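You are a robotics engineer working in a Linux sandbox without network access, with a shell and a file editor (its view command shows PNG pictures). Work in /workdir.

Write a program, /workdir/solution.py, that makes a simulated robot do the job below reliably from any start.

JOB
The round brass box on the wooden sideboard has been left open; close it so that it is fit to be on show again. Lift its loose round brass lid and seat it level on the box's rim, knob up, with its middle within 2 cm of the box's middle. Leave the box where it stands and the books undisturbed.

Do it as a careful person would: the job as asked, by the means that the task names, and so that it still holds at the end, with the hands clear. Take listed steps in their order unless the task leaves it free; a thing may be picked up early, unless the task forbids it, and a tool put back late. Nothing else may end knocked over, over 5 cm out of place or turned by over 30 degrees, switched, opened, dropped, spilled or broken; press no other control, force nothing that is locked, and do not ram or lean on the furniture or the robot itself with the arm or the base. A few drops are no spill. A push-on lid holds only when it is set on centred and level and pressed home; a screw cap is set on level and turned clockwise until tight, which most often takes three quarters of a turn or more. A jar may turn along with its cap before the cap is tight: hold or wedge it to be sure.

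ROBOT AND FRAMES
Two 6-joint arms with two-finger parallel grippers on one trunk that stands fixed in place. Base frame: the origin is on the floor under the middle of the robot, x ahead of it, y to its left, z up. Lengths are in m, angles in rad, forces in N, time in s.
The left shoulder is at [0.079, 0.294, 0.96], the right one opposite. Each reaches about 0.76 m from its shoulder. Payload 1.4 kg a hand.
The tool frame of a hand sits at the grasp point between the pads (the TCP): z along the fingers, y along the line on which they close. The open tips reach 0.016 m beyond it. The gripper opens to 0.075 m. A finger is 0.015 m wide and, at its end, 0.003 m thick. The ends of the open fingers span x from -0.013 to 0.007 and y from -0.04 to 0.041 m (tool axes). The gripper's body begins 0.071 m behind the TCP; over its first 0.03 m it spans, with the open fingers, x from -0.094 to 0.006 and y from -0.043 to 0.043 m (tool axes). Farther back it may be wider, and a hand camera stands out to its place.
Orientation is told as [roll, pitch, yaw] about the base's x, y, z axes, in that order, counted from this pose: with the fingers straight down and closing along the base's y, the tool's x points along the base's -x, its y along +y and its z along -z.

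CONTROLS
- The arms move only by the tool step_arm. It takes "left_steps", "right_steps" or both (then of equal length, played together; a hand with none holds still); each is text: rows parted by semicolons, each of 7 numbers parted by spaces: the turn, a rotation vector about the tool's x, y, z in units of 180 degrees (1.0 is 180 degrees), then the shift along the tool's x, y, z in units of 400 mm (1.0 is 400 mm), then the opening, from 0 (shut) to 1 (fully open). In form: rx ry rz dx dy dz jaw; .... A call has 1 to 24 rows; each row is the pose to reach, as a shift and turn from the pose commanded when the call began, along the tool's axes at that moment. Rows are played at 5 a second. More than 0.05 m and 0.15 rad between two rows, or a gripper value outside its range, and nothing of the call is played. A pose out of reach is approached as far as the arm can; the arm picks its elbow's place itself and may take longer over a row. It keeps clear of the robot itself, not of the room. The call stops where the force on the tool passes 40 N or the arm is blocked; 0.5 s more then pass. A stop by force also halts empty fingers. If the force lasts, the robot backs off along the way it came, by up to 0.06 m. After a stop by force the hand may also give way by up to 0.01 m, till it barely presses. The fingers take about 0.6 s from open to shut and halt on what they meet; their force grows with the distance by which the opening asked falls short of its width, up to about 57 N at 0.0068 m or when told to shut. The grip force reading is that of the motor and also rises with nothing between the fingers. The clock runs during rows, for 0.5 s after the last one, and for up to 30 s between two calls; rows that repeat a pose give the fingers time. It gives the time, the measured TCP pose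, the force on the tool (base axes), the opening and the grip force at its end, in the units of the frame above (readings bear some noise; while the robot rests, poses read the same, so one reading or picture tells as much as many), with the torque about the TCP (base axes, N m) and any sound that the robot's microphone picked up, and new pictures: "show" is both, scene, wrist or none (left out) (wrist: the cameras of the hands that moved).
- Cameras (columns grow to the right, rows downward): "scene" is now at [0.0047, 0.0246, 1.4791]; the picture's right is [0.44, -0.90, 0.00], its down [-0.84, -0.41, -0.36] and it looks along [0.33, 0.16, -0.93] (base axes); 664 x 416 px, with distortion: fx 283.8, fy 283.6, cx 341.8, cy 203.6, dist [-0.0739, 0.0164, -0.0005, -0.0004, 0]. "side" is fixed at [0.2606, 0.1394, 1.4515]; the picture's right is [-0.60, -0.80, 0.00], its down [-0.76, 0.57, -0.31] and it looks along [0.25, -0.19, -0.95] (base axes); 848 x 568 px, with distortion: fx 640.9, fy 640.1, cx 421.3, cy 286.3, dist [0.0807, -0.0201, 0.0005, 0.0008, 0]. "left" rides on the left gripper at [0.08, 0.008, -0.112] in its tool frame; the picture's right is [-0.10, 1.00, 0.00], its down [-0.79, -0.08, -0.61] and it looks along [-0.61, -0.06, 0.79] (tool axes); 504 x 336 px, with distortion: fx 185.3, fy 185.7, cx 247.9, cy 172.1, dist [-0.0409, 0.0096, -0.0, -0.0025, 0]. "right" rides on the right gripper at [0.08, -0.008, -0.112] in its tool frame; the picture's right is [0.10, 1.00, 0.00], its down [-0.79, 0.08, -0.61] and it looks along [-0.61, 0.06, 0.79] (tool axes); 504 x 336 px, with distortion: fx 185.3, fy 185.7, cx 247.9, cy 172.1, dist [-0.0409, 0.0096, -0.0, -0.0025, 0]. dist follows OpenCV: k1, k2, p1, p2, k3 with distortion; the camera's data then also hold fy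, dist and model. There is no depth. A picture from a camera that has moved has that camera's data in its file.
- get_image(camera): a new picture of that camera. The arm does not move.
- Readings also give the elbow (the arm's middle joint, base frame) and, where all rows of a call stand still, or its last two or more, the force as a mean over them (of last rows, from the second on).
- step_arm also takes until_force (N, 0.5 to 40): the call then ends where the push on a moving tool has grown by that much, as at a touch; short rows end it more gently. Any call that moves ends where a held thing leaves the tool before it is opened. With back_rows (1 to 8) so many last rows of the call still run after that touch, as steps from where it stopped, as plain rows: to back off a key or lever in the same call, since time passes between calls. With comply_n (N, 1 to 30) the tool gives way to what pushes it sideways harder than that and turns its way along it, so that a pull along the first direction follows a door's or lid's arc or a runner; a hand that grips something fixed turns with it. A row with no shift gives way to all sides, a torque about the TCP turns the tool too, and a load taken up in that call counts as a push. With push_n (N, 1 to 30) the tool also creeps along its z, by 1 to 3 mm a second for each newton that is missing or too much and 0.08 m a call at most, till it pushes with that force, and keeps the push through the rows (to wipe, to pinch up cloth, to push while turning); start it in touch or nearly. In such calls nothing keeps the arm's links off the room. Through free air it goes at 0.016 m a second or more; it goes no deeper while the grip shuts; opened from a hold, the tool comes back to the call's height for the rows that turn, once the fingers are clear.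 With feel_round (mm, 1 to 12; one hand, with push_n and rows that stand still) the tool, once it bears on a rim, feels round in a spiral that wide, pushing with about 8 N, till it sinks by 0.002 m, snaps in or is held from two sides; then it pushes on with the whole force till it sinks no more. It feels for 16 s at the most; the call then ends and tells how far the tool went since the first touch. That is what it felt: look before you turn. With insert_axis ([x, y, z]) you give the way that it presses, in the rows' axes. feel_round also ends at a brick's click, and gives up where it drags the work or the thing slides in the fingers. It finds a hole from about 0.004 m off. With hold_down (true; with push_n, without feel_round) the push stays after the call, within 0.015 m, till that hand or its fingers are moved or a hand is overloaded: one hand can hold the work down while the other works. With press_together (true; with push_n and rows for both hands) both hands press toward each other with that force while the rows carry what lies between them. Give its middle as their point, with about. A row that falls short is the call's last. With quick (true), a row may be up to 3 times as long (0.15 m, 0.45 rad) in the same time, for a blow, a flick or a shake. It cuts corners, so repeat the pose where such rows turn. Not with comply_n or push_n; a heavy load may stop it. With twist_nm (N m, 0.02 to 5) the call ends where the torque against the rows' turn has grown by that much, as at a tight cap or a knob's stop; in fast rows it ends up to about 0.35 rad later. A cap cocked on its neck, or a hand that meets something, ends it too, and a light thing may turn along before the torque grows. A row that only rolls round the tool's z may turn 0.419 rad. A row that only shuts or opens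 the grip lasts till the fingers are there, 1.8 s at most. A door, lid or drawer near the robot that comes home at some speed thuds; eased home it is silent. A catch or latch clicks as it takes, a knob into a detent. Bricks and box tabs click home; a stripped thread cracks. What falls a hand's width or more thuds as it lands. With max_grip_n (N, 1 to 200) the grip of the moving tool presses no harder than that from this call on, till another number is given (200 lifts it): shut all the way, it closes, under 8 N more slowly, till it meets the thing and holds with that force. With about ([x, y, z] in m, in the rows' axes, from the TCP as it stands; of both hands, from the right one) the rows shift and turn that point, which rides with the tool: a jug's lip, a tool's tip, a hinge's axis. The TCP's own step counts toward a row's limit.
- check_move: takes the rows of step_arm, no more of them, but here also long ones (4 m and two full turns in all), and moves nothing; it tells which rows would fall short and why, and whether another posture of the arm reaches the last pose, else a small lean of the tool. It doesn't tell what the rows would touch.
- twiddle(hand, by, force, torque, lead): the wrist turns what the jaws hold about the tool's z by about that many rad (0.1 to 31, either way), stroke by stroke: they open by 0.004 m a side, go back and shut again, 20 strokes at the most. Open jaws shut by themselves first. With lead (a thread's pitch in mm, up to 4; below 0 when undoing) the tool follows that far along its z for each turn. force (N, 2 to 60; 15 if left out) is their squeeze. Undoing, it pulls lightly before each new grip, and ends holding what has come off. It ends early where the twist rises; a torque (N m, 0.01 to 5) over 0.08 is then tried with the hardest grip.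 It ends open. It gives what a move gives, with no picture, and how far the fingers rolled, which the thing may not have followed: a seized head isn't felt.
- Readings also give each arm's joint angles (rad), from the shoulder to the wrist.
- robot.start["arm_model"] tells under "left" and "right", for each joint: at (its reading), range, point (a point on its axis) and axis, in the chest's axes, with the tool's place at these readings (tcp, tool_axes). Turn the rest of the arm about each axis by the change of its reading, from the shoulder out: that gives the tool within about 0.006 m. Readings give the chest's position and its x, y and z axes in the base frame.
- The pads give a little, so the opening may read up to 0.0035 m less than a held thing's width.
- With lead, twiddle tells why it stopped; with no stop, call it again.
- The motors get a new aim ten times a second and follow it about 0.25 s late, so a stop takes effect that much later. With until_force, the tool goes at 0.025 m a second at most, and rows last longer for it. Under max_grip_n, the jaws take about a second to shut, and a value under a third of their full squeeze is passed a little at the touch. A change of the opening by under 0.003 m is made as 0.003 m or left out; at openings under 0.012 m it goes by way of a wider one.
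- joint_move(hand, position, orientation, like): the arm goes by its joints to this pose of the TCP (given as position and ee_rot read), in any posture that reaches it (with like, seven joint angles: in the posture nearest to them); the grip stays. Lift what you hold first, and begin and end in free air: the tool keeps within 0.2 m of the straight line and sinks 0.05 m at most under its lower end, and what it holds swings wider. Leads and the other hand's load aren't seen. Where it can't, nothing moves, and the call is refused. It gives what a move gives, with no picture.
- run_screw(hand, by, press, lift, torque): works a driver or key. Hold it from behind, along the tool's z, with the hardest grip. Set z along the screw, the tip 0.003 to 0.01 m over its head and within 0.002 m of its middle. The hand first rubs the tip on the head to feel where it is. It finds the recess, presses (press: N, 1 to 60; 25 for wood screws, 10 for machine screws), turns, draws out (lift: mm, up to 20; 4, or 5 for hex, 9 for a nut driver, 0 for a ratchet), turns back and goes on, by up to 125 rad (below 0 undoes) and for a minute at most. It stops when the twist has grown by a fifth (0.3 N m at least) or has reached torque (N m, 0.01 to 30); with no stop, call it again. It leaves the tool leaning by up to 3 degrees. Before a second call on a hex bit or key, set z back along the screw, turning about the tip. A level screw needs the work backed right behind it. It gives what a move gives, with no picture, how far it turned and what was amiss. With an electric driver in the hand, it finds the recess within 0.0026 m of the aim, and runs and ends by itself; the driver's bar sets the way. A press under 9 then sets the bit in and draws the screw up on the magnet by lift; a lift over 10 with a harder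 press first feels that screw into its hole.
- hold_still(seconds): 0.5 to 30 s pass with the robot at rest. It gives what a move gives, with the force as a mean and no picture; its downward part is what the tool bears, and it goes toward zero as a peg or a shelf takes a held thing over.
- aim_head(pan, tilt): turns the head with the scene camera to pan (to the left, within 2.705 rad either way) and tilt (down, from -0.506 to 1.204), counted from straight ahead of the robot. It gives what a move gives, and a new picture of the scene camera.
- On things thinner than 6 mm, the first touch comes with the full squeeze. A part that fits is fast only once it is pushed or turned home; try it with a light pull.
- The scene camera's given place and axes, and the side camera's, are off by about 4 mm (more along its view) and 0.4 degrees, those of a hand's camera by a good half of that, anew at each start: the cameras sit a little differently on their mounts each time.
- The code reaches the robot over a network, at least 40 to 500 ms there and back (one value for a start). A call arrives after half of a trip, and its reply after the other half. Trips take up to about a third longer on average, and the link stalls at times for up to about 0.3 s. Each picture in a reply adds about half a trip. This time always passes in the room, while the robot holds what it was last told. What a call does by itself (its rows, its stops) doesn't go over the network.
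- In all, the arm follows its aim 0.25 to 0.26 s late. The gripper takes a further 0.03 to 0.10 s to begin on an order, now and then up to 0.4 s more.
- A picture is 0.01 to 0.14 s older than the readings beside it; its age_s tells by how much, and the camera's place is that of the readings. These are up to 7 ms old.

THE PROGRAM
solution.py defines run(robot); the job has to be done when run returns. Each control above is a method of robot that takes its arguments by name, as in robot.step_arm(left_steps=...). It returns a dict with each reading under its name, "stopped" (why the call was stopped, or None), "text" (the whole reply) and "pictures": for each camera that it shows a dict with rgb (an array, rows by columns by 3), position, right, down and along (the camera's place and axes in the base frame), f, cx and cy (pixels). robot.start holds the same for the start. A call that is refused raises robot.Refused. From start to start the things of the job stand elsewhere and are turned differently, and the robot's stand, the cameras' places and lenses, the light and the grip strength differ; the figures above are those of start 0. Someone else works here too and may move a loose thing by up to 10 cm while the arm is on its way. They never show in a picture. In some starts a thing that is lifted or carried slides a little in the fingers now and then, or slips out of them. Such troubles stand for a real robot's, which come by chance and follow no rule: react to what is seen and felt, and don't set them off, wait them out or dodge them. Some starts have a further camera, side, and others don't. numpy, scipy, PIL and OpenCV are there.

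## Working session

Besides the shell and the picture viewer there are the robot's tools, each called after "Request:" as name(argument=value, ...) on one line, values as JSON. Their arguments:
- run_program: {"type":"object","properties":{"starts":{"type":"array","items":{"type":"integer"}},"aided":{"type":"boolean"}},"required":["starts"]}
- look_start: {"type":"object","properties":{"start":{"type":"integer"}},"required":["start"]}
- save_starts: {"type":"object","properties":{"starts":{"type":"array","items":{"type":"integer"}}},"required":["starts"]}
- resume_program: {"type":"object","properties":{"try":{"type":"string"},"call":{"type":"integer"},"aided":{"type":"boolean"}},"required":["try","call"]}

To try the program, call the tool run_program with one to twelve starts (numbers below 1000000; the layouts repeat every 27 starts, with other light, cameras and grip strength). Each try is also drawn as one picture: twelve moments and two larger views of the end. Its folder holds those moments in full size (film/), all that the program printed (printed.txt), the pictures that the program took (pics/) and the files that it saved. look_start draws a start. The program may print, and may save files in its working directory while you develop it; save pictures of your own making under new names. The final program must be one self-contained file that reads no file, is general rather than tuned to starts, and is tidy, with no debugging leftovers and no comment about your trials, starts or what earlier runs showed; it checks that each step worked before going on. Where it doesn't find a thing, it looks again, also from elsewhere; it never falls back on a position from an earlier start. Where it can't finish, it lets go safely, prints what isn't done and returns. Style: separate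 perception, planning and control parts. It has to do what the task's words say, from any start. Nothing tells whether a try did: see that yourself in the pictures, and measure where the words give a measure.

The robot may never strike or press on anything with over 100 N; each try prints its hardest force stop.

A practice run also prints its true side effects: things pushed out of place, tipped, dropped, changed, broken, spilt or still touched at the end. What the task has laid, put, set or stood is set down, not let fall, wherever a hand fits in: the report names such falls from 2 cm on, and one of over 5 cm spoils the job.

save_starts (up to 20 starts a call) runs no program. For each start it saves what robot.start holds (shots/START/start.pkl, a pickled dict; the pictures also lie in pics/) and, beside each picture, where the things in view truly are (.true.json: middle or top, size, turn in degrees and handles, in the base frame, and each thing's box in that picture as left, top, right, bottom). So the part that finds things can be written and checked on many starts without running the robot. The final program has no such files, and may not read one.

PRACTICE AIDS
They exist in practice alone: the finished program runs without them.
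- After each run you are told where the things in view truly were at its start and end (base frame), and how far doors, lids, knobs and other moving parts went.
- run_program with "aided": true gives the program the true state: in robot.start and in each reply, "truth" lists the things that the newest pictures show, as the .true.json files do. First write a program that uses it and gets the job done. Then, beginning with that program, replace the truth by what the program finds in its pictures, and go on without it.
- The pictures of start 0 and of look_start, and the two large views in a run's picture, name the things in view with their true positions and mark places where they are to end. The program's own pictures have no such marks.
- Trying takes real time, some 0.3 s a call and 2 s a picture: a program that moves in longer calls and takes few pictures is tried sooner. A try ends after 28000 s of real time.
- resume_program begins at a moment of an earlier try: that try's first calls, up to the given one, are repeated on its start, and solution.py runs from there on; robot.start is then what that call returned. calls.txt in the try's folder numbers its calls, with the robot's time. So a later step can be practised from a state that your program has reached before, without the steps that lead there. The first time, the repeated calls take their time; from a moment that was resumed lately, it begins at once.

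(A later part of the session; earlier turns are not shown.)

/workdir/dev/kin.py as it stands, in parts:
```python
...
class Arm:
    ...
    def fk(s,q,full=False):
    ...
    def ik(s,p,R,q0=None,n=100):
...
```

```bash
cd /workdir; python3 -c "import matplotlib; print(matplotlib.__version__)"; cat > dev/fr.py <<'EOF'
import pickle,sys
sys.path.insert(0,'dev')
from kin import *
np.set_printoptions(linewidth=200,suppress=True,precision=1)
for run in ['007_start1','007_start2']:
    st,D=pickle.load(open(f'runs/{run}/fr.pkl','rb'))
    a=Arm(st,'right');J=[0,1,3,4,5,6];prev=None
    print(run)
    for i,(cp,cR,r) in enumerate(D):
        qm=np.array(r['right_joint angles']);qc,e=a.ik(cp,cR,qm)
        p,R=a.fk(qm);pm=np.array(r['right_position'])
        if prev is not None and (i<28 and i%2==0 or 79<i<100 or 28<i<52 and i%2==0) and (run[-1]=='1' or i>79): print(i,'dq',(qm-prev)[J]*1e3,'cmd-meas',(qc-qm)[J]*1e3,'perr',(pm-cp)*1e3,'fk',(p-pm)*1e3,r['right_ft_force'])
        prev=qm
EOF
python3 dev/fr.py
```

```text
007_start1
2 dq [ 0.  0.  0. -2.  0.  0.] cmd-meas [-2.8  4.8 -4.5 -7.2 -2.3 -7.1] perr [-2.4  0.6  0. ] fk [-0.   0.1  0.2] [-1.8, -1.0, 1.0]
4 dq [ 0.  0.  0.  0. -2. -2.] cmd-meas [-2.8 -5.5 -2.2  0.8 -0.3 -5.1] perr [-2.2  0.4 -3.8] fk [-0.3  0.5  0. ] [-0.1, 0.2, -1.5]
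6 dq [0. 0. 0. 5. 0. 0.] cmd-meas [ -2.8 -15.8   0.   -0.1  -0.2  -5.1] perr [-3.7  0.  -8.5] fk [-0.5  0.2 -0.5] [0.3, 0.3, -2.0]
8 dq [ 0. -5.  0.  0. -1.  0.] cmd-meas [ -2.8 -17.8   1.7   5.2  -2.2  -7.1] perr [-3.1  0.2 -9.2] fk [0.2 0.2 0.3] [2.9, 0.9, -3.6]
10 dq [ 2. -2.  0.  5.  0.  0.] cmd-meas [ -2.8 -21.8   3.2   6.6  -2.2  -5.1] perr [ -2.8   0.4 -10.2] fk [-0.1 -0.  -0.2] [1.9, 0.5, -1.8]
12 dq [0. 0. 0. 0. 0. 0.] cmd-meas [ -2.8 -11.7   1.4  -0.6  -2.3  -5.1] perr [-2.6  0.  -6.1] fk [-0.1  0.4 -0.2] [2.0, 1.8, -2.0]
14 dq [ 0.  0.  0. -1.  0.  0.] cmd-meas [-2.8 -1.6 -0.4 -8.9 -2.2 -7.1] perr [-2.5  0.2 -2.3] fk [-0.3  0.3  0. ] [-1.8, -1.1, 0.8]
16 dq [ 0.  0.  0. -7.  0.  0.] cmd-meas [-2.8  8.5 -2.3 -8.2 -2.3 -5.1] perr [-0.9  0.9  2.7] fk [-0.2  0.3  0.3] [-5.0, -2.1, 2.7]
18 dq [ 0.  3.  0. -5.  0. -2.] cmd-meas [-2.8 11.7 -2.3 -9.3 -2.3 -5.1] perr [-1.   0.8  4.1] fk [0.4 0.6 0.5] [-2.2, -1.4, 3.4]
20 dq [0. 5. 0. 0. 0. 0.] cmd-meas [ -2.8  13.1  -4.7 -10.3  -2.3  -7.1] perr [-1.   1.   4.9] fk [-0.3  0.2 -0.4] [-2.9, -1.2, 2.4]
22 dq [ 0.  6. -2. -5.  0.  0.] cmd-meas [-2.8 12.6 -5.4 -9.1 -2.3 -7.1] perr [-1.3  0.8  4.5] fk [-0.1  0.4 -0.4] [-5.3, -0.8, 2.6]
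24 dq [ 0.  7.  0. -6.  0.  0.] cmd-meas [-2.8 13.2 -8.4 -7.7 -2.3 -7.1] perr [-1.9  0.6  4.1] fk [-0.   0.3 -0.4] [-4.5, -1.6, 3.0]
26 dq [-2.  0.  0.  2.  0. -2.] cmd-meas [-0.8 -5.9 -2.8  5.7 -2.3 -5.1] perr [-1.8  0.1 -3.7] fk [ 0.5 -0.3  0.2] [-4.3, -1.9, 0.4]
30 dq [3. 0. 0. 0. 2. 0.] cmd-meas [ 3.  -5.7 -5.2  6.   3.9  4.2] perr [-0.9 -1.8 -3.3] fk [-0.5 -0.2 -0.8] [-0.6, -1.0, -0.8]
32 dq [2. 0. 0. 0. 2. 2.] cmd-meas [ 4.  -4.4 -5.8  6.4  2.5  4.8] perr [-0.6 -2.  -3.4] fk [-0.2 -0.8 -0.2] [-0.7, -1.9, -1.1]
34 dq [4. 0. 0. 0. 2. 1.] cmd-meas [ 2.9 -4.1 -6.6  7.   3.1  5.4] perr [-0.7 -2.3 -3.3] fk [-0.5  0.2 -0.3] [-1.6, -1.3, -0.3]
36 dq [4. 0. 0. 0. 2. 2.] cmd-meas [ 3.8 -3.6 -7.7  7.7  3.7  5. ] perr [-0.7 -2.9 -3.1] fk [-0.4  0.3 -0.5] [-2.1, -1.5, 0.1]
38 dq [-2.  0.  0.  0. -2.  0.] cmd-meas [-0.1 -4.  -4.7  5.1  0.1 -0.6] perr [-1.8 -0.6 -3.1] fk [ 0.3  0.  -0.1] [-0.5, -0.7, -1.3]
40 dq [-2.  0.  0.  0.  0.  0.] cmd-meas [-5.1 -4.4 -3.8  4.4 -5.5 -4.3] perr [-2.4  1.3 -2.8] fk [ 0.   0.  -0.4] [-1.8, 0.2, 0.2]
42 dq [-5.  1. -1.  0. -3. -2.] cmd-meas [-4.  -5.7 -2.2  4.  -8.  -7.9] perr [-1.8  0.4 -3.1] fk [-0.1  0.3 -0.3] [-5.3, -1.6, 1.3]
44 dq [-4. -1.  0.  0. -3. -3.] cmd-meas [-4.9 -4.8 -1.9  3.8 -8.7 -8.5] perr [-1.8  1.1 -3. ] fk [0.  0.1 0.2] [-0.3, 0.5, -0.3]
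46 dq [-6.  0.  0.  2. -3. -1.] cmd-meas [-3.8 -5.9 -1.8  1.7 -9.2 -9.1] perr [-1.7  1.1 -3. ] fk [-0.3 -0.8 -0.7] [-0.6, 0.3, -0.4]
48 dq [-4.  0. -2.  0. -2. -2.] cmd-meas [-4.8 -5.8  0.1  1.8 -8.9 -8.7] perr [-1.7  1.4 -3. ] fk [ 0.1 -0.2 -0. ] [-0.1, 0.7, -2.2]
50 dq [-3.  0.  0.  0. -4. -2.] cmd-meas [-4.7 -5.6 -0.3  2.1 -7.5 -9.3] perr [-1.7  0.9 -3.1] fk [0.  0.4 0.1] [-1.3, 1.1, -0.1]
80 dq [0. 0. 0. 0. 0. 0.] cmd-meas [ -4.3  15.  -11.8   6.6  -7.2  -4.7] perr [0.8 1.8 6.1] fk [-0.5  0.  -0.6] [-5.0, -0.2, 2.7]
81 dq [ 34. -28.   1.  15.  21. 141.] cmd-meas [  2.5 -16.8  -5.6   6.6   2.9   8.1] perr [ -4.   -3.9 -11. ] fk [0.3 0.6 0.3] [7.1, 3.7, -5.4]
82 dq [ -68.  -21.  -26.   82.  -31. -127.] cmd-meas [ -4.1 -16.2 -12.   13.2  -6.3  -5.4] perr [ -5.7  -0.2 -12.1] fk [ 0.3 -0.1  0.3] [2.0, 1.6, -2.7]
83 dq [  62.   -3.  141. -185.   37.   23.] cmd-meas [ 3.2 15.8  4.4 -4.3  5.   6.5] perr [4.9 0.5 9.6] fk [0.1 0.3 0.1] [1.0, 0.2, 1.7]
84 dq [-36. -73. -29. 105. -74.  28.] cmd-meas [ -3.6 -17.3  -5.7   3.5  -7.6   3.5] perr [ -5.1  -1.5 -11. ] fk [ 0.2  0.3 -0.4] [3.0, 0.0, -2.2]
85 dq [  7. 113. -51. -82.  46.  12.] cmd-meas [ 1.3 13.2 -7.8 -9.8  0.2  2.7] perr [-1.3 -1.1  3.6] fk [ 0.4 -0.2  0. ] [-3.7, -1.3, 2.8]
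86 dq [ 1.  0. -2.  2.  0.  0.] cmd-meas [  0.3  13.2  -5.8 -11.8   0.2   2.6] perr [-1.1 -1.   3.8] fk [0.2 0.4 0.2] [-4.8, -2.3, 2.0]
87 dq [ 70. -80.  -3. 115.  69.  24.] cmd-meas [  2.1 -16.9 -12.7  13.3   2.9   6.9] perr [ -4.8  -3.2 -12.4] fk [ 0.4 -0.2  0.1] [0.1, 0.4, -2.7]
88 dq [ -73.   12.   92. -185.  -90.  -40.] cmd-meas [-4.6 11.2  8.3 -8.5 -9.6 -5.3] perr [3.1 2.8 8.3] fk [ 0.  -0.  -0.3] [0.4, 1.0, 1.6]
89 dq [ 92. -58.  18. 159. 118.  80.] cmd-meas [  2.2 -15.4  -7.7   3.6   3.5   2.6] perr [ -4.5  -3.1 -10.6] fk [-0.  -0.2  0. ] [-0.5, -0.4, -2.3]
90 dq [ -90.   -1.  103. -211.  -73.  -49.] cmd-meas [ -3.    6.5   9.3 -11.   -4.9  -0.5] perr [2.  1.7 4.9] fk [0.2 0.3 0.1] [-1.0, 0.7, 1.3]
91 dq [ -4.  70. -51.   0. -33. -52.] cmd-meas [-2.7 13.3 -8.3 -4.  -7.  -6.8] perr [-0.7  1.   4.8] fk [-0.  -0.5 -0.6] [-3.5, -1.5, 3.3]
92 dq [0. 0. 0. 0. 0. 0.] cmd-meas [-2.7 13.3 -8.3 -4.  -7.  -6.8] perr [-0.6  1.1  4.9] fk [-0.1 -0.6 -0.7] [-4.3, -0.6, 2.2]
93 dq [ 91.   1. -94. 145.  64.  16.] cmd-meas [  2.9   1.6 -14.8  12.    0.4   6.9] perr [-1.4 -2.2 -1.8] fk [-0.1 -0.7 -0.6] [-5.2, -2.4, 1.7]
94 dq [-14.   6. -75.  47. -36.   2.] cmd-meas [ -4.2  13.9 -11.    3.2  -3.3   4.6] perr [-0.6  1.3  5.4] fk [-0.1  0.3 -0.7] [-9.2, -3.1, 1.8]
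95 dq [ -73.   17. -112.   82.  -39.  -27.] cmd-meas [-4.6 11.7  2.6 -5.6 -3.1 -3.7] perr [1.6 2.7 7.3] fk [-0.4  0.5 -0.2] [0.7, 0.6, 0.5]
96 dq [  42.  -63.  243. -210.   14.   46.] cmd-meas [  2.  -15.2   6.5  -9.3   5.6   5.1] perr [-2.1 -2.1 -7.6] fk [-0.5  0.4 -0.2] [6.3, 2.0, -2.6]
97 dq [  -6.  234. -421.  241.  -31.    0.] cmd-meas [-4.4 15.9 -5.1 -1.  -9.6 -0.3] perr [1.4 1.9 7.2] fk [0.2 0.1 0.5] [-11.3, -4.8, 4.9]
98 dq [0. 0. 0. 0. 2. 0.] cmd-meas [ -4.4  15.9  -5.   -1.1 -11.6  -0.3] perr [1.6 2.  7.5] fk [ 0.2 -0.3  0.2] [-5.6, -2.2, 2.4]
99 dq [  51. -274.  433. -178.   90.   66.] cmd-meas [  3.9 -18.2   4.    0.3   9.7  10. ] perr [-1.4 -2.5 -8.7] fk [-0.4  0.3 -0.2] [7.9, 3.2, -4.1]
007_start2
80 dq [ 0.  0. -1.  0.  0.  0.] cmd-meas [ -4.1  16.6 -13.    7.3  -5.8  -2.6] perr [0.5 2.3 6.5] fk [-0.1 -0.4 -0.3] [-6.3, -2.1, 2.5]
81 dq [ 35. -23.  -4.  21.  22. 145.] cmd-meas [  1.7 -20.1  -1.8   1.3   3.2   6.2] perr [ -4.4  -2.5 -11.6] fk [-0.1 -0.4 -0.5] [2.1, 0.2, -2.4]
82 dq [ -68.  -21.  -26.   85.  -33. -129.] cmd-meas [ -4.9 -19.5  -8.2   4.9  -4.   -5.2] perr [ -6.6  -0.  -13.6] fk [-0.2  0.1  0.2] [3.4, 2.6, -3.9]
83 dq [  60.    2.  139. -190.   37.   23.] cmd-meas [ 4.4  7.3 10.4 -7.6  7.3  6.5] perr [ 4.5 -0.3  6.3] fk [0.  0.5 0.1] [2.8, 0.6, 1.0]
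84 dq [-34. -81. -22. 106. -70.  24.] cmd-meas [ -4.4 -17.7  -6.9  -0.9  -9.3   7.6] perr [ -6.1  -0.9 -12.6] fk [-0.  -0.8 -0. ] [-0.8, -0.3, -2.0]
85 dq [  4. 109. -44. -94.  35.   9.] cmd-meas [  3.5  16.8 -15.8  -2.3   9.5   9.7] perr [-1.2 -1.2  4.3] fk [-0.2 -0.3 -0.2] [-8.8, -4.2, 5.8]
86 dq [2. 0. 0. 0. 0. 0.] cmd-meas [  1.5  16.8 -15.8  -2.3   9.5   9.7] perr [-1.1 -1.   4.6] fk [-0.7  0.6 -0.5] [-4.4, -2.2, 2.1]
87 dq [ 70. -72. -23. 133.  75.  35.] cmd-meas [  3.3 -21.1  -3.    5.    6.2   3. ] perr [ -3.3  -3.7 -12.7] fk [-0.4  0.6  0.2] [-2.4, -2.0, -1.2]
88 dq [ -70.    4.  100. -190.  -87.  -44.] cmd-meas [ -6.5  15.1   9.7 -11.6  -9.3  -5.3] perr [ 3.9  3.9 10.3] fk [-0.4  0.3 -0.1] [-1.3, 0.1, 2.5]
89 dq [ 89. -56.  23. 146. 113.  79.] cmd-meas [  3.3 -13.7 -10.9  13.3   8.8   3.7] perr [-2.9 -3.2 -9.1] fk [-0.6  0.6 -0.4] [4.1, 1.7, -3.2]
90 dq [ -86.    1.  101. -199.  -59.  -46.] cmd-meas [ -5.8   6.1   8.1 -13.4 -13.5  -2.4] perr [1.2 1.8 4.3] fk [ 0.   0.  -0.2] [1.1, 0.9, 1.0]
91 dq [ -7.  67. -49.  -7. -44. -52.] cmd-meas [ -2.5  15.9 -11.4   0.7  -4.7  -8.6] perr [-0.2  1.   5.4] fk [-0.3 -0.  -0.1] [-4.0, 0.2, 2.3]
92 dq [ 0.  0. -2.  0.  0.  0.] cmd-meas [-2.5 15.9 -9.4  0.7 -4.7 -8.6] perr [0.  0.9 5.5] fk [0.2 0.4 0.5] [-4.1, -1.2, 2.3]
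93 dq [  91.    0. -101.  157.   63.   19.] cmd-meas [ 3.   5.4 -9.3  4.8  3.7  1.9] perr [-0.5 -1.2  0.7] fk [ 0.1 -0.4 -0.1] [-5.8, -3.2, 1.1]
94 dq [-12.  10. -73.  39. -24.   0.] cmd-meas [ -6.1  13.5  -7.2   3.9 -12.    1.8] perr [0.9 2.4 6.3] fk [-0.3 -0.4 -0.3] [-8.0, -2.9, 2.7]
95 dq [ -74.   18. -105.   78.  -44.  -31.] cmd-meas [-5.4 10.5 -0.6 -0.9 -6.8 -2.6] perr [1.1 2.7 6. ] fk [-0.2  0.2 -0.2] [-8.4, -3.1, 1.7]
96 dq [  39.  -61.  236. -200.   10.   43.] cmd-meas [  4.1 -18.6  10.4 -14.6   5.8   9.2] perr [-2.  -2.9 -8.4] fk [-0.4 -0.3 -0.8] [2.1, -0.1, -1.3]
97 dq [  -5.  228. -411.  230.  -40.    2.] cmd-meas [ -3.3  18.6 -11.3   4.6  -0.3   1.7] perr [1.4 1.6 7.7] fk [-0.3  1.   0.2] [-9.5, -4.2, 3.9]
98 dq [-2.  0.  0.  0.  2.  0.] cmd-meas [ -1.3  18.6 -11.3   4.6  -2.3   1.7] perr [1.6 1.5 7.8] fk [ 0.2 -0.4  0.1] [-6.7, -1.8, 2.5]
99 dq [  54. -272.  421. -159.  103.   70.] cmd-meas [  4.1 -17.5   9.7 -12.8   6.    8.1] perr [-1.7 -3.1 -8.3] fk [-0.2  0.1 -0.1] [5.4, 3.0, -3.8]Traceback (most recent call last):
  File "<string>", line 1, in <module>
    import matplotlib; print(matplotlib.__version__)
    ^^^^^^^^^^^^^^^^^
ModuleNotFoundError: No module named 'matplotlib'
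```

```bash
cd /workdir
cat > dev/ctl.py <<'EOF'
import numpy as np, cv2, pickle
from scipy.spatial.transform import Rotation
np.set_printoptions(linewidth=200,suppress=True,precision=4)
UP=np.array([0,0,1.])
FINGERS_DOWN=np.diag([-1.,1,-1])
def turn(v): return cv2.Rodrigues(np.asarray(v,float))[0]
def turn_of(R): return Rotation.from_matrix(R).as_rotvec()
def unit(v): return v/np.linalg.norm(v)
class Chain:
    def __init__(self,start,side):
        m=start['arm_model'][side]
        chest=np.array(start['chest axes']).T; o=np.array(start['chest position'])
        self.used=[i for i,a in enumerate(m['axis']) if any(a)]
        self.zero=np.array(m['at'])[self.used]; self.range=np.array(m['range'])[self.used]
        self.points=np.array(m['point'])[self.used]@chest.T+o
        self.axes=np.array([unit(chest@m['axis'][i]) for i in self.used])
        self.tcp=chest@m['tcp']+o
        self.tool=Rotation.from_matrix(chest@np.array(m['tool_axes']).T).as_matrix()
    def forward(self,q,full=False):
        R=np.eye(3);t=np.zeros(3);P=[];A=[]
        for pt,ax,a in zip(self.points,self.axes,q-self.zero):
            P.append(R@pt+t);A.append(R@ax)
            Ri=turn(ax*a);t=R@(pt-Ri@pt)+t;R=R@Ri
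        if full: return R@self.tcp+t,R@self.tool,np.array(P),np.array(A)
        return R@self.tcp+t,R@self.tool
    def inverse(self,p,R,q):
        lo=self.range[:,0].copy();lo[2]=0.30
        for _ in range(60):
            pp,RR,P,A=self.forward(q,True)
            e=np.r_[p-pp,0.3*turn_of(R@RR.T)]
            if np.linalg.norm(e)<3e-5: break
            J=np.vstack([np.cross(A,pp-P).T,0.3*A.T])
            dq=J.T@np.linalg.solve(J@J.T+1e-6*np.eye(6),e)
            q=np.clip(q+dq*min(1,0.3/np.abs(dq).max()),lo,self.range[:,1])
        return q,np.linalg.norm(e)
    def pose(self,p,tilt):
        d=p[:2]-self.points[0,:2]
        return turn(UP*np.arctan2(d[1],d[0]))@turn([0,-tilt,0])@FINGERS_DOWN
BAND=np.array([4,15,9,7,6,6])*1e-3
class Arm:
    def __init__(self,bot,side):
        self.bot=bot;self.side=side;self.chain=Chain(bot.robot.start,side);self.jaw=1.
        self.read(bot.robot.start);self.aim=(self.p,self.R);self.qa=self.q.copy();self.centre=np.zeros(6)
    def read(self,r):
        s=self.side
        self.p=np.array(r[s+'_position']);self.R=Rotation.from_euler('xyz',r[s+'_ee_rot']).as_matrix()@FINGERS_DOWN
        self.q=self.chain.inverse(self.p,self.R,np.array(r[s+'_joint angles'])[self.chain.used])[0]
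        self.width=r[s+'_grip_width'];self.force=np.array(r[s+'_ft_force'])
    def play(self,aims,**k):
        p0,R0=self.aim
        rows=[np.r_[turn_of(R0.T@R)/np.pi,R0.T@(p-p0)/0.4,self.jaw] for p,R in aims]
        r=self.bot.robot.step_arm(**{self.side+'_steps':';'.join(' '.join('%.6f'%v for v in row) for row in rows)},**k)
        self.bot.rec(r);self.read(r);self.aim=aims[-1]
        self.short=any('out of reach' in k for k in r)
        if r['stopped'] or self.short:
            print('!!',r['stopped'],[v for k,v in r.items() if 'out of reach' in k]);self.aim=(self.p,self.R)
        self.qa=self.chain.inverse(*self.aim,self.q)[0]
        return r
    def follow(self,poses,**k):
        q=self.q;q0=q;s=(self.qa-q-self.centre)/BAND;aims=[];run=np.zeros(6)
        for p,R in poses:
            qn,e=self.chain.inverse(p,R,q);d=qn-q
            s=np.clip(s+d/0.0007,-1,1);run=np.where(run*d>=0,run+d,d);q=qn
            aims.append(self.chain.forward(q+self.centre+BAND*s))
        r=self.play(aims,**k)
        lag=self.qa-self.q
        if not r['stopped']:
            moved=(np.abs(run)>0.01)|((np.abs(self.q-q0)>0.002)&(np.sign(self.q-q0)==np.sign(run)))
            self.centre=np.where(moved,lag-BAND*np.sign(run),np.clip(self.centre,lag-BAND,lag+BAND))
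        return r
    def move(self,p,R,step=0.02,tag='',**k):
        p=np.array(p,float);p0,R0=self.p,self.R;w=turn_of(R0.T@R)
        n=int(min(24,max(1,np.ceil(np.linalg.norm(p-p0)/step),np.ceil(np.linalg.norm(w)/0.07))))
        r=self.follow([(p0+(p-p0)*a,R0@turn(w*a)) for a in np.arange(1,n+1)/n],**k)
        print(tag,self.side,r['time'],'tgt',p,'err',((self.p-p)*1e3).round(1),np.degrees(turn_of(self.R@R.T)).round(1),'F',self.force,'w',self.width,'c',(self.centre*1e3).round(0),'el %.2f'%self.q[2])
        return r
    def settle(self,p,R,tol=0.001,n=4,**k):
        for i in range(n):
            r=self.move(p,R,**k)
            if np.linalg.norm(self.p-p)<tol or r['stopped']: break
        return r
    def grip(self,jaw,**k):
        self.jaw=jaw;return self.play([self.aim]*3,**k)
class Bot:
    def __init__(s,robot):
        s.robot=robot;s.log=[];s.T={};s.rec(robot.start);s.arms={h:Arm(s,h) for h in ('left','right')};s.shots=[]
    def rec(s,r):
        for t in r.get('truth',[]) or []: s.T[t['name']]=t
    def snap(s,tag,cams):
        pics={}
        for c in cams:
            try: r=s.robot.get_image(camera=c)
            except s.robot.Refused: continue
            s.rec(r);pics.update(r['pictures'])
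        s.shots.append(dict(tag=tag,pics=pics,lid=s.T['brass lid'],box=s.T['round brass box'],arms={h:(a.p,a.R,a.width) for h,a in s.arms.items()}))
        l,b=s.T['brass lid'],s.T['round brass box'];print('   snap',tag,'lid',l['centre'],l['tilt'],l['foot_top_z'],'box',b['centre'],'off',((np.array(l['centre'])-b['centre'])*1e3).round())
    def lid(s): return np.array(s.T['brass lid']['centre'])
    def box(s): return np.array(s.T['round brass box']['centre'])
    def save(s): pickle.dump(s.shots,open('shots.pkl','wb'))
EOF
cat > dev/e5.py <<'EOF'
def pick(b,a,th):
    h=a.side
    for it in range(4):
        lid=b.lid();k=lid+UP*0.013;R=a.chain.pose(k,th)
        a.jaw=0.7
        a.move(k-R[:,2]*0.09+UP*0.03,R,tag='far');b.snap('far',[h])
        a.move(k-R[:,2]*0.035+UP*0.01,R,tag='pre');b.snap('pre',[h])
        if np.linalg.norm(b.lid()-lid)<0.005: break
    a.settle(k-R[:,2]*0.002,R,step=0.005,tag='at');b.snap('at',[h])
    a.grip(0);b.snap('grip',[h]);print(a.width)
def run(robot):
    b=Bot(robot);a=b.arms['left'];o=b.arms['right'];th=np.radians(38)
    o.move([0.33,-0.3,0.8],o.chain.pose(np.array([0.33,-0.3,0]),0.3))
    b.snap('start',['scene','side'])
    box=b.box();rad=unit(np.r_[box[:2]-a.chain.points[0,:2],0]);lat=np.cross(UP,rad)
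    try:
      for off in [0*rad,0.004*lat,0.007*lat,0.004*rad,0.007*rad,-0.012*rad,0.018*lat]:
        for t in range(3):
            pick(b,a,th)
            a.move(np.r_[a.p[:2],0.655],a.R,step=0.008,tag='lift');b.snap('lift',['left'])
            box=b.box();R=a.chain.pose(box,th)
            if a.width>0.01: a.move(np.r_[box[:2]+off[:2],0.655],R,step=0.015,tag='carry')
            if a.width>0.01: break
        b.snap('carried',['left'])
        for i in range(3):
            d=np.r_[(box+off)[:2],0.632]-b.lid()
            a.settle(a.p+d,R,step=0.005,tag='hover',n=2);b.snap('hover',['left']+['scene','side']*(i==2))
        p=a.p.copy()
        for dz in (0.008,0.016,0.022):
            a.move(p-UP*dz,R,step=0.003,tag='down');b.snap('down',['left'])
        a.grip(0.7);b.snap('open',['left'])
        a.move(a.p-R[:,2]*0.05+UP*0.05,R,tag='back',step=0.01);b.snap('back',['left','scene'])
    finally: b.save()
EOF
cat dev/ctl.py dev/e5.py > solution.py
```

```text
(no output)
```

Request:
run_program(starts=[22], aided=true)

```text
start 22: the program ran to its end; ended at 195 s after 256 calls; force stops 0; side effects: none; picture: runs/008_start22/film.png
truly, at the start (base frame, m): brass lid middle [0.507, 0.266, 0.58], turned -137.0 degrees; round brass box middle [0.584, 0.041, 0.582], turned -149.0 degrees; Ferns book middle [0.218, 0.433, 0.651], turned -43.0 degrees; Paper book middle [0.221, 0.408, 0.626], turned -48.0 degrees; Quiet Rooms book middle [0.257, 0.401, 0.601], turned -39.0 degrees; Stone book middle [0.271, 0.401, 0.574], turned -45.0 degrees; far top sideboard drawer middle [0.401, 0.249, 0.426], slid to 0.0 (shut 0.0, open 0.3)
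truly, at the end (base frame, m): brass lid middle [0.582, 0.063, 0.625], turned -159.0 degrees; round brass box middle [0.569, 0.051, 0.582], turned -149.0 degrees; near top sideboard drawer middle [0.673, -0.023, 0.426], slid to 0.0 (shut 0.0, open 0.3); far top sideboard drawer middle [0.401, 0.249, 0.426], slid to 0.0 (shut 0.0, open 0.3); Stone book middle [0.271, 0.401, 0.574], turned -45.0 degrees; Quiet Rooms book middle [0.257, 0.401, 0.601], turned -39.0 degrees
truly, parts that move: far top sideboard drawer slides from 0 (shut) to 300 (open) mm: 0 at the start, 0 to 0 on the way, 0 at the end; far middle sideboard drawer slides from 0 (shut) to 300 (open) mm: 0 at the start, 0 to 0 on the way, 0 at the end; near top sideboard drawer slides from 0 (shut) to 300 (open) mm: 0 at the start, 0 to 0 on the way, 0 at the end; near middle sideboard drawer slides from 0 (shut) to 300 (open) mm: 0 at the start, 0 to 0 on the way, 0 at the end
 1.3 -0.3] [ 0.   0.6 -0.1] F [ 8.5 -2.7 -6.3] w 0.0199 c [  1. -11. -11. -22.   2.   4.] el 1.34
   snap carried lid [0.574, 0.069, 0.639] 1 [0.617, 0.66] box [0.569, 0.051, 0.582] off [ 5. 18. 57.]
hover left 180.3 tgt [0.5764 0.0665 0.6477] err [ 5.2 -2.2  5. ] [-0.3 -0.9  0.3] F [-2.2  1.4  1.9] w 0.0199 c [ -0.  -9.   1. -20.  -2.  -1.] el 1.30
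hover left 181.3 tgt [0.5764 0.0665 0.6477] err [-5.3  3.  -5.8] [ 0.4  1.  -0. ] F [ 1.2 -0.5  0.5] w 0.0199 c [  4. -14.  -6. -27.  -0.  -0.] el 1.32
   snap hover lid [0.573, 0.07, 0.628] 0 [0.607, 0.648] box [0.569, 0.051, 0.582] off [ 4. 19. 46.]
hover left 182.4 tgt [0.5751 0.0666 0.6459] err [ 2.  -2.6  1.4] [-0.1 -0.5 -0. ] F [-1.7  1.4 -3. ] w 0.0199 c [  0. -16.   4. -25.  -4.  -2.] el 1.31
hover left 183.2 tgt [0.5751 0.0666 0.6459] err [ 1.1 -1.1  1. ] [-0.3  0.2 -0.5] F [ 2.7 -1.9 -4.3] w 0.0199 c [  2. -18.  14. -34.   6.   3.] el 1.31
   snap hover lid [0.577, 0.065, 0.632] 1 [0.609, 0.654] box [0.569, 0.051, 0.582] off [ 8. 14. 50.]
hover left 184.1 tgt [0.5762 0.0676 0.6469] err [-2.3  1.1 -1.4] [ 0.3 -0.   0.6] F [ 7.5 -2.6 -7.8] w 0.0199 c [ -1. -15.   1. -25.  -5.  -4.] el 1.33
hover left 184.9 tgt [0.5762 0.0676 0.6469] err [-1.6  1.4 -1.3] [ 0.   0.2 -0.5] F [-6.1  2.1  2.3] w 0.0199 c [  2. -14.  -6. -22.   3.   5.] el 1.32
   snap hover lid [0.576, 0.068, 0.631] 1 [0.608, 0.653] box [0.569, 0.051, 0.582] off [ 7. 17. 49.]
down left 186.5 tgt [0.5746 0.069  0.6376] err [ 0.6 -0.9  3.6] [-0.1 -0.1  0.4] F [-1.   0.6 -0.4] w 0.0199 c [  1.  -6.  -9. -27.  -1.  -3.] el 1.32
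   snap down lid [0.577, 0.069, 0.627] 1 [0.604, 0.649] box [0.569, 0.051, 0.582] off [ 8. 18. 45.]
down left 188.1 tgt [0.5746 0.069  0.6296] err [ 9.9 -3.5  9.7] [-0.9 -2.   0. ] F [-7.   3.2  5.7] w 0.0199 c [ 2.  3. -1. -6.  0. -2.] el 1.29
   snap down lid [0.585, 0.065, 0.625] 0 [0.605, 0.646] box [0.569, 0.051, 0.582] off [16. 14. 43.]
down left 190.2 tgt [0.5746 0.069  0.6236] err [10.2 -7.1 15.3] [-0.8 -2.1 -0.3] F [-1.2  0.4  5.3] w 0.0199 c [-2. 25.  7.  3.  0. -2.] el 1.28
   snap down lid [0.588, 0.064, 0.625] 0 [0.605, 0.646] box [0.569, 0.051, 0.582] off [19. 13. 43.]
   snap open lid [0.587, 0.063, 0.625] 2 [0.602, 0.649] box [0.569, 0.051, 0.582] off [18. 12. 43.]
back left 194.5 tgt [0.5573 0.0756 0.7273] err [ -8.2   7.  -16.5] [1.  1.9 0.5] F [ 4.3 -2.4 -2.7] w 0.0521 c [ 3. -1. -2. -0. -5. -4.] el 1.54
   snap back lid [0.582, 0.063, 0.625] 6 [0.594, 0.655] box [0.569, 0.051, 0.582] off [13. 12. 43.]
```

```bash
cd /workdir; cut -c1-170 runs/008_start22/printed.txt | sed -n 1,46p;  grep -E "snap (hover|down|open|back|grip)" runs/008_start22/printed.txt | awk '{$1="";print}' | sed -n '12,80p' | cut -c1-130
```

```text
 right 3.4 tgt [ 0.33 -0.3   0.8 ] err [ 0.7 -0.1  0.5] [ 0.  -0.2 -0. ] F [0.5 1.2 1.3] w 0.0749 c [ 0.  0. -0.  2. -0. -0.] el 2.43
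   snap start lid [0.507, 0.266, 0.58] 0 [0.56, 0.601] box [0.584, 0.041, 0.582] off [-77. 225.  -2.]
far left 6.3 tgt [0.4517 0.2702 0.6939] err [-5.3  0.3 -4.1] [-0.1  0.7 -0. ] F [-1.  -0.6  4.5] w 0.053 c [ 1. -8. -9.  5.  4. -0.] el 2.32
   snap far lid [0.507, 0.266, 0.58] 0 [0.56, 0.601] box [0.584, 0.041, 0.582] off [-77. 225.  -2.]
pre left 7.8 tgt [0.4855 0.2676 0.6306] err [ 5.6 -0.2  2.4] [ 0.4 -0.6 -0. ] F [-3.2  0.6  4.5] w 0.053 c [-1. -7.  3.  2. -3.  3.] el 2.06
   snap pre lid [0.507, 0.266, 0.58] 0 [0.56, 0.601] box [0.584, 0.041, 0.582] off [-77. 225.  -2.]
at left 10.3 tgt [0.5058 0.2661 0.5946] err [ 1.2 -0.8  2. ] [-0.5 -0.1  0.2] F [-3.  -0.6  4. ] w 0.053 c [ 0. -1.  4. -2.  3. -4.] el 1.91
at left 11.2 tgt [0.5058 0.2661 0.5946] err [0.5 0.2 0. ] [ 0.4 -0.2 -0.2] F [-0.4 -0.1  0.6] w 0.053 c [-3. -2.  4.  3. -2.  1.] el 1.91
   snap at lid [0.507, 0.266, 0.58] 0 [0.56, 0.601] box [0.584, 0.041, 0.582] off [-77. 225.  -2.]
   snap grip lid [0.507, 0.267, 0.58] 0 [0.56, 0.601] box [0.584, 0.041, 0.582] off [-77. 226.  -2.]
0.0202
lift left 15.1 tgt [0.5062 0.2657 0.655 ] err [-11.8   2.2  -8.2] [0.2 2.3 0.2] F [ 3.4 -0.3 -7.7] w 0.0202 c [ -2. -12.  -6. -19.  -2.   1.] el 2.03
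   snap lift lid [0.494, 0.268, 0.632] 2 [0.606, 0.657] box [0.584, 0.041, 0.582] off [-90. 227.  50.]
carry left 19.2 tgt [0.584 0.041 0.655] err [-0.5  1.8 -1.5] [ 0.1  0.2 -0.2] F [-10.9   5.5   4. ] w 0.0202 c [  1. -13.  -8. -18.   2.   6.] el 1.19
   snap carried lid [0.585, 0.046, 0.637] 1 [0.615, 0.659] box [0.584, 0.041, 0.582] off [ 1.  5. 55.]
hover left 20.4 tgt [0.5825 0.0378 0.6485] err [1.3 0.1 1.4] [-0.  -0.2  0.2] F [-5.4  3.3  1.1] w 0.0202 c [  1. -11.  -7. -17.  -2.   4.] el 1.17
hover left 21.1 tgt [0.5825 0.0378 0.6485] err [-1.4 -1.  -1.1] [-0.3  0.3 -0.4] F [-7.6  3.1  3.7] w 0.0202 c [  1. -13.  -7. -22.   8.   5.] el 1.17
   snap hover lid [0.582, 0.04, 0.631] 1 [0.609, 0.653] box [0.584, 0.041, 0.582] off [-2. -1. 49.]
hover left 22.1 tgt [0.5831 0.0378 0.6484] err [1.2 1.6 0. ] [ 0.2 -0.   0.5] F [-9.9  5.4  2.8] w 0.0202 c [  1. -15.  -2. -27.   1.  -0.] el 1.16
hover left 22.9 tgt [0.5831 0.0378 0.6484] err [-3.1  0.8 -3.1] [ 0.1  0.2 -0.2] F [ 5.7 -2.  -6.3] w 0.0202 c [  0. -14. -17. -15.   2.   1.] el 1.19
   snap hover lid [0.58, 0.042, 0.628] 1 [0.606, 0.65] box [0.584, 0.041, 0.582] off [-4.  1. 46.]
hover left 24.0 tgt [0.584  0.0376 0.6493] err [1.7 0.9 0.6] [-0.1  0.1  0.3] F [-3.6  2.  -0.5] w 0.0202 c [  3. -22.  -8. -22.   2.  -4.] el 1.16
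hover left 24.8 tgt [0.584  0.0376 0.6493] err [-0.6 -0.2  0.9] [ 0.1 -0.3 -0.5] F [ 7.9 -2.8 -6.7] w 0.0202 c [  2. -16. -21. -11.   6.   5.] el 1.18
   snap hover lid [0.584, 0.04, 0.634] 0 [0.613, 0.654] box [0.584, 0.041, 0.582] off [ 0. -1. 52.]
down left 26.4 tgt [0.5834 0.0374 0.6422] err [ 4.  -4.   6.7] [-0.3 -0.6  0.4] F [-4.   2.9  2.4] w 0.0202 c [  2. -11.  -5. -25.  -2.  -4.] el 1.14
   snap down lid [0.589, 0.036, 0.633] 0 [0.612, 0.654] box [0.584, 0.041, 0.582] off [ 5. -5. 51.]
down left 28.3 tgt [0.5834 0.0374 0.6342] err [ 4.6 -2.7  6.8] [-0.5 -0.9  0. ] F [-4.1  2.5  2.6] w 0.0202 c [  2.  -2.  -0. -20.  -1.  -6.] el 1.14
   snap down lid [0.589, 0.035, 0.625] 1 [0.603, 0.647] box [0.584, 0.041, 0.582] off [ 5. -6. 43.]
down left 30.2 tgt [0.5834 0.0374 0.6282] err [ 7.5 -4.5 11.5] [-0.9 -1.2 -0.3] F [-7.1  2.9  5.9] w 0.0202 c [  2.  13.  10. -20.  -1.  -4.] el 1.12
   snap down lid [0.591, 0.033, 0.625] 2 [0.601, 0.648] box [0.586, 0.041, 0.582] off [ 5. -8. 43.]
   snap open lid [0.591, 0.033, 0.624] 3 [0.598, 0.65] box [0.586, 0.041, 0.582] off [ 5. -8. 42.]
back left 35.3 tgt [0.5632 0.0457 0.7299] err [-3.7  2.2 -9.4] [ 0.1  0.3 -0.1] F [ 8.6 -5.3 -3.3] w 0.0521 c [  3.   1. -10.   6.   2.  -3.] el 1.43
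   snap back lid [0.591, 0.033, 0.624] 3 [0.598, 0.65] box [0.586, 0.041, 0.582] off [ 5. -8. 42.]
far left 36.5 tgt [0.5415 0.0579 0.7379] err [ 1.8 -0.3  0.7] [ 0.2 -0.1  0. ] F [ 6.1 -3.4 -4.4] w 0.0521 c [ 3. -2.  1. -2. -1. -1.] el 1.56
   snap far lid [0.591, 0.033, 0.624] 3 [0.598, 0.65] box [0.586, 0.041, 0.582] off [ 5. -8. 42.]
pre left 38.0 tgt [0.5717 0.0427 0.6746] err [-0.4 -1.4  2.7] [-0.3 -0.1 -0.2] F [-9.1  3.7  4.4] w 0.0521 c [ 2.  6. -6.  1.  3. -2.] el 1.31
   snap pre lid [0.591, 0.033, 0.624] 3 [0.598, 0.65] box [0.586, 0.041, 0.582] off [ 5. -8. 42.]
at left 40.5 tgt [0.5899 0.0336 0.6386] err [0.9 1.1 1.1] [ 0.2 -0.2  0.4] F [-7.6  3.6  3.8] w 0.0521 c [ 2.  9. -8.  2. -5. -2.] el 1.08
at left 41.4 tgt [0.5899 0.0336 0.6386] err [ 0.  -2.7  0.3] [-0.2  0.  -0.5] F [-10.1   6.4   6.7] w 0.0521 c [-6.  6.  1. -3.  2.  2.] el 1.07
at left 42.4 tgt [0.5899 0.0336 0.6386] err [2.6 0.6 0.7] [-0.3 -0.3  0.4] F [-3.9  1.6  1.5] w 0.0521 c [-3.  3.  6.  1.  0. -3.] el 1.07
at left 43.2 tgt [0.5899 0.0336 0.6386] err [-0.6 -1.8  1.6] [-0.1 -0.3 -0.3] F [10.5 -5.2 -5.1] w 0.0521 c [-6. 10. -5. 11.  1. -1.] el 1.09
   snap at lid [0.591, 0.033, 0.624] 3 [0.598, 0.65] box [0.586, 0.041, 0.582] off [ 5. -8. 42.]
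   snap grip lid [0.59, 0.033, 0.624] 3 [0.598, 0.65] box [0.586, 0.041, 0.582] off [ 4. -8. 42.]
0.0202
lift left 45.9 tgt [0.588  0.0324 0.655 ] err [ -8.    7.4 -15.3] [1.4 1.8 0.3] F [10.4 -5.4 -4.7] w 0.0202 c [  4. -15.  -2.  -6.  -2.   3.] el 1.13
   snap lift lid [0.581, 0.041, 0.623] 1 [0.6, 0.646] box [0.584, 0.041, 0.582] off [-3.  0. 41.]
 hover lid [0.588, 0.044, 0.633] 4 [0.606, 0.66] box [0.584, 0.041, 0.582] off [ 4. 3. 51.]
 hover lid [0.589, 0.044, 0.635] 3 [0.609, 0.661] box [0.584, 0.041, 0.582] off [ 5. 3. 53.]
 down lid [0.59, 0.044, 0.628] 3 [0.602, 0.654] box [0.584, 0.041, 0.582] off [ 6. 3. 46.]
 down lid [0.592, 0.043, 0.627] 1 [0.604, 0.649] box [0.584, 0.041, 0.582] off [ 8. 2. 45.]
 down lid [0.597, 0.041, 0.625] 0 [0.605, 0.646] box [0.584, 0.041, 0.582] off [13. 0. 43.]
 open lid [0.596, 0.041, 0.624] 4 [0.596, 0.652] box [0.584, 0.041, 0.582] off [12. 0. 42.]
 back lid [0.593, 0.042, 0.624] 4 [0.597, 0.652] box [0.584, 0.041, 0.582] off [ 9. 1. 42.]
 grip lid [0.593, 0.044, 0.624] 3 [0.598, 0.65] box [0.584, 0.041, 0.582] off [ 9. 3. 42.]
 hover lid [0.586, 0.051, 0.633] 3 [0.606, 0.659] box [0.581, 0.043, 0.582] off [ 5. 8. 51.]
 hover lid [0.588, 0.051, 0.633] 4 [0.606, 0.661] box [0.581, 0.043, 0.582] off [ 7. 8. 51.]
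 hover lid [0.586, 0.049, 0.632] 4 [0.605, 0.659] box [0.581, 0.043, 0.582] off [ 5. 6. 50.]
 down lid [0.586, 0.047, 0.626] 3 [0.6, 0.652] box [0.581, 0.043, 0.582] off [ 5. 4. 44.]
 down lid [0.592, 0.047, 0.624] 3 [0.599, 0.65] box [0.581, 0.043, 0.582] off [11. 4. 42.]
 down lid [0.594, 0.047, 0.624] 4 [0.598, 0.65] box [0.581, 0.043, 0.582] off [13. 4. 42.]
 open lid [0.594, 0.047, 0.624] 5 [0.596, 0.652] box [0.581, 0.043, 0.582] off [13. 4. 42.]
 back lid [0.593, 0.047, 0.624] 5 [0.596, 0.651] box [0.581, 0.043, 0.582] off [12. 4. 42.]
 grip lid [0.594, 0.048, 0.624] 4 [0.596, 0.651] box [0.581, 0.044, 0.582] off [13. 4. 42.]
 hover lid [0.58, 0.044, 0.63] 5 [0.602, 0.659] box [0.577, 0.047, 0.582] off [ 3. -3. 48.]
 hover lid [0.579, 0.044, 0.63] 5 [0.601, 0.658] box [0.577, 0.047, 0.582] off [ 2. -3. 48.]
 hover lid [0.584, 0.043, 0.635] 5 [0.606, 0.664] box [0.577, 0.047, 0.582] off [ 7. -4. 53.]
 down lid [0.582, 0.043, 0.63] 5 [0.602, 0.658] box [0.577, 0.047, 0.582] off [ 5. -4. 48.]
 down lid [0.589, 0.037, 0.628] 5 [0.598, 0.658] box [0.577, 0.047, 0.582] off [ 12. -10. 46.]
 down lid [0.59, 0.038, 0.625] 5 [0.594, 0.656] box [0.577, 0.047, 0.582] off [13. -9. 43.]
 open lid [0.59, 0.038, 0.624] 5 [0.593, 0.655] box [0.577, 0.047, 0.582] off [13. -9. 42.]
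 back lid [0.59, 0.038, 0.624] 5 [0.593, 0.655] box [0.577, 0.047, 0.582] off [13. -9. 42.]
 grip lid [0.591, 0.04, 0.625] 5 [0.594, 0.656] box [0.577, 0.047, 0.582] off [14. -7. 43.]
 hover lid [0.585, 0.043, 0.633] 4 [0.604, 0.663] box [0.576, 0.047, 0.582] off [ 9. -4. 51.]
 hover lid [0.582, 0.044, 0.636] 4 [0.606, 0.665] box [0.576, 0.047, 0.582] off [ 6. -3. 54.]
 hover lid [0.582, 0.045, 0.629] 4 [0.6, 0.657] box [0.576, 0.047, 0.582] off [ 6. -2. 47.]
 down lid [0.583, 0.044, 0.625] 4 [0.597, 0.653] box [0.576, 0.047, 0.582] off [ 7. -3. 43.]
 down lid [0.589, 0.04, 0.625] 4 [0.596, 0.654] box [0.577, 0.047, 0.582] off [12. -7. 43.]
 down lid [0.597, 0.038, 0.625] 6 [0.592, 0.658] box [0.577, 0.047, 0.582] off [20. -9. 43.]
 open lid [0.597, 0.032, 0.625] 0 [0.605, 0.646] box [0.577, 0.047, 0.582] off [ 20. -15. 43.]
 back lid [0.592, 0.035, 0.625] 6 [0.592, 0.658] box [0.577, 0.047, 0.582] off [ 15. -12. 43.]
 grip lid [0.592, 0.035, 0.625] 6 [0.592, 0.658] box [0.577, 0.047, 0.582] off [ 15. -12. 43.]
 hover lid [0.568, 0.053, 0.633] 6 [0.6, 0.666] box [0.576, 0.047, 0.582] off [-8. 6. 51.]
 hover lid [0.565, 0.055, 0.632] 5 [0.601, 0.662] box [0.576, 0.047, 0.582] off [-11. 8. 50.]
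 hover lid [0.567, 0.054, 0.632] 5 [0.602, 0.661] box [0.576, 0.047, 0.582] off [-9. 7. 50.]
 down lid [0.569, 0.053, 0.628] 2 [0.603, 0.653] box [0.576, 0.047, 0.582] off [-7. 6. 46.]
 down lid [0.573, 0.052, 0.626] 4 [0.599, 0.653] box [0.576, 0.047, 0.582] off [-3. 5. 44.]
 down lid [0.575, 0.05, 0.62] 0 [0.6, 0.641] box [0.576, 0.047, 0.582] off [-1. 3. 38.]
 open lid [0.574, 0.046, 0.62] 0 [0.6, 0.641] box [0.576, 0.047, 0.582] off [-2. -1. 38.]
 back lid [0.573, 0.047, 0.62] 0 [0.6, 0.641] box [0.576, 0.047, 0.582] off [-3. 0. 38.]
 grip lid [0.573, 0.049, 0.62] 0 [0.6, 0.641] box [0.576, 0.047, 0.582] off [-3. 2. 38.]
 hover lid [0.573, 0.07, 0.628] 0 [0.607, 0.648] box [0.569, 0.051, 0.582] off [ 4. 19. 46.]
 hover lid [0.577, 0.065, 0.632] 1 [0.609, 0.654] box [0.569, 0.051, 0.582] off [ 8. 14. 50.]
 hover lid [0.576, 0.068, 0.631] 1 [0.608, 0.653] box [0.569, 0.051, 0.582] off [ 7. 17. 49.]
 down lid [0.577, 0.069, 0.627] 1 [0.604, 0.649] box [0.569, 0.051, 0.582] off [ 8. 18. 45.]
 down lid [0.585, 0.065, 0.625] 0 [0.605, 0.646] box [0.569, 0.051, 0.582] off [16. 14. 43.]
 down lid [0.588, 0.064, 0.625] 0 [0.605, 0.646] box [0.569, 0.051, 0.582] off [19. 13. 43.]
 open lid [0.587, 0.063, 0.625] 2 [0.602, 0.649] box [0.569, 0.051, 0.582] off [18. 12. 43.]
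 back lid [0.582, 0.063, 0.625] 6 [0.594, 0.655] box [0.569, 0.051, 0.582] off [13. 12. 43.]
```

```bash
cd /workdir
cat > dev/e6.py <<'EOF'
def run(robot):
    b=Bot(robot);a=b.arms['right'];o=b.arms['left']
    o.move([0.3,0.35,0.85],o.chain.pose(np.array([0.3,0.35,0]),0.))
    p=np.array([0.66,-0.05,0.70]);a.move(p,a.chain.pose(p,np.radians(50)))
    D=[];qc=a.qa.copy()
    def go(q,n=1,tag=''):
        nonlocal qc
        a.play([a.chain.forward(qc+(q-qc)*t) for t in np.arange(1,n+1)/n]);qc=q.copy();D.append((tag,qc,a.q.copy(),a.p.copy()))
    q0=qc.copy()
    for j in range(4):
        e=np.eye(6)[j]*1e-3
        for v in list(range(4,61,4))+list(range(56,-21,-4))+[0]: go(q0+e*v,1,f'small{j}')
        for n in (1,6):
            for v in [40,0,50,10,45,5,-5,-15,25,35,0]: go(q0+e*v,n,f'big{j}_{n}')
    pickle.dump(D,open('fr.pkl','wb'))
EOF
cat dev/ctl.py dev/e6.py > solution.py
```

```text
(no output)
```

Request:
run_program(starts=[2])

```text
start 2: the program ran to its end; ended at 276 s after 234 calls; force stops 0; side effects: none; picture: runs/009_start2/film.png
truly, at the start (base frame, m): brass lid middle [0.47, 0.166, 0.58], turned 45.0 degrees; round brass box middle [0.694, -0.035, 0.582], turned 14.0 degrees; Ferns book middle [0.265, 0.385, 0.651], turned -43.0 degrees; Paper book middle [0.269, 0.361, 0.626], turned -48.0 degrees; Quiet Rooms book middle [0.304, 0.354, 0.601], turned -39.0 degrees; Stone book middle [0.318, 0.354, 0.574], turned -45.0 degrees; far top sideboard drawer middle [0.401, 0.249, 0.426], slid to 0.0 (shut 0.0, open 0.3)
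truly, at the end (base frame, m): brass lid middle [0.47, 0.166, 0.58], turned 45.0 degrees; round brass box middle [0.694, -0.035, 0.582], turned 14.0 degrees; Ferns book middle [0.265, 0.385, 0.651], turned -43.0 degrees; Paper book middle [0.269, 0.361, 0.626], turned -48.0 degrees; Quiet Rooms book middle [0.304, 0.354, 0.601], turned -39.0 degrees; near top sideboard drawer middle [0.673, -0.023, 0.426], slid to 0.0 (shut 0.0, open 0.3); Stone book middle [0.318, 0.354, 0.574], turned -45.0 degrees; round pink vase middle [0.97, -0.303, 0.691], turned 45.0 degrees; near middle sideboard drawer middle [0.673, -0.023, 0.27], slid to 0.0 (shut 0.0, open 0.3); Orchids book middle [1.011, -0.304, 0.632], turned -42.0 degrees; Tea book middle [1.015, -0.315, 0.611], turned -47.0 degrees
truly, parts that move: far top sideboard drawer slides from 0 (shut) to 300 (open) mm: 0 at the start, 0 to 0 on the way, 0 at the end; near top sideboard drawer slides from 0 (shut) to 300 (open) mm: 0 at the start, 0 to 0 on the way, 0 at the end; near middle sideboard drawer slides from 0 (shut) to 300 (open) mm: 0 at the start, 0 to 0 on the way, 0 at the end
 left 2.1 tgt [0.3  0.35 0.85] err [ 0.6 -0.6  2.1] [-0.1 -0.2  0. ] F [ 2.  -0.2 -1.9] w 0.075 c [-1.  5.  0. -6.  2. -2.] el 2.14
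 right 6.3 tgt [ 0.66 -0.05  0.7 ] err [-2.2 -1.2 -0.2] [-0.3  0.1 -0.2] F [-11.9  -3.3   5.2] w 0.075 c [ -1.   9. -19.   6.  -7.  -0.] el 1.02
```

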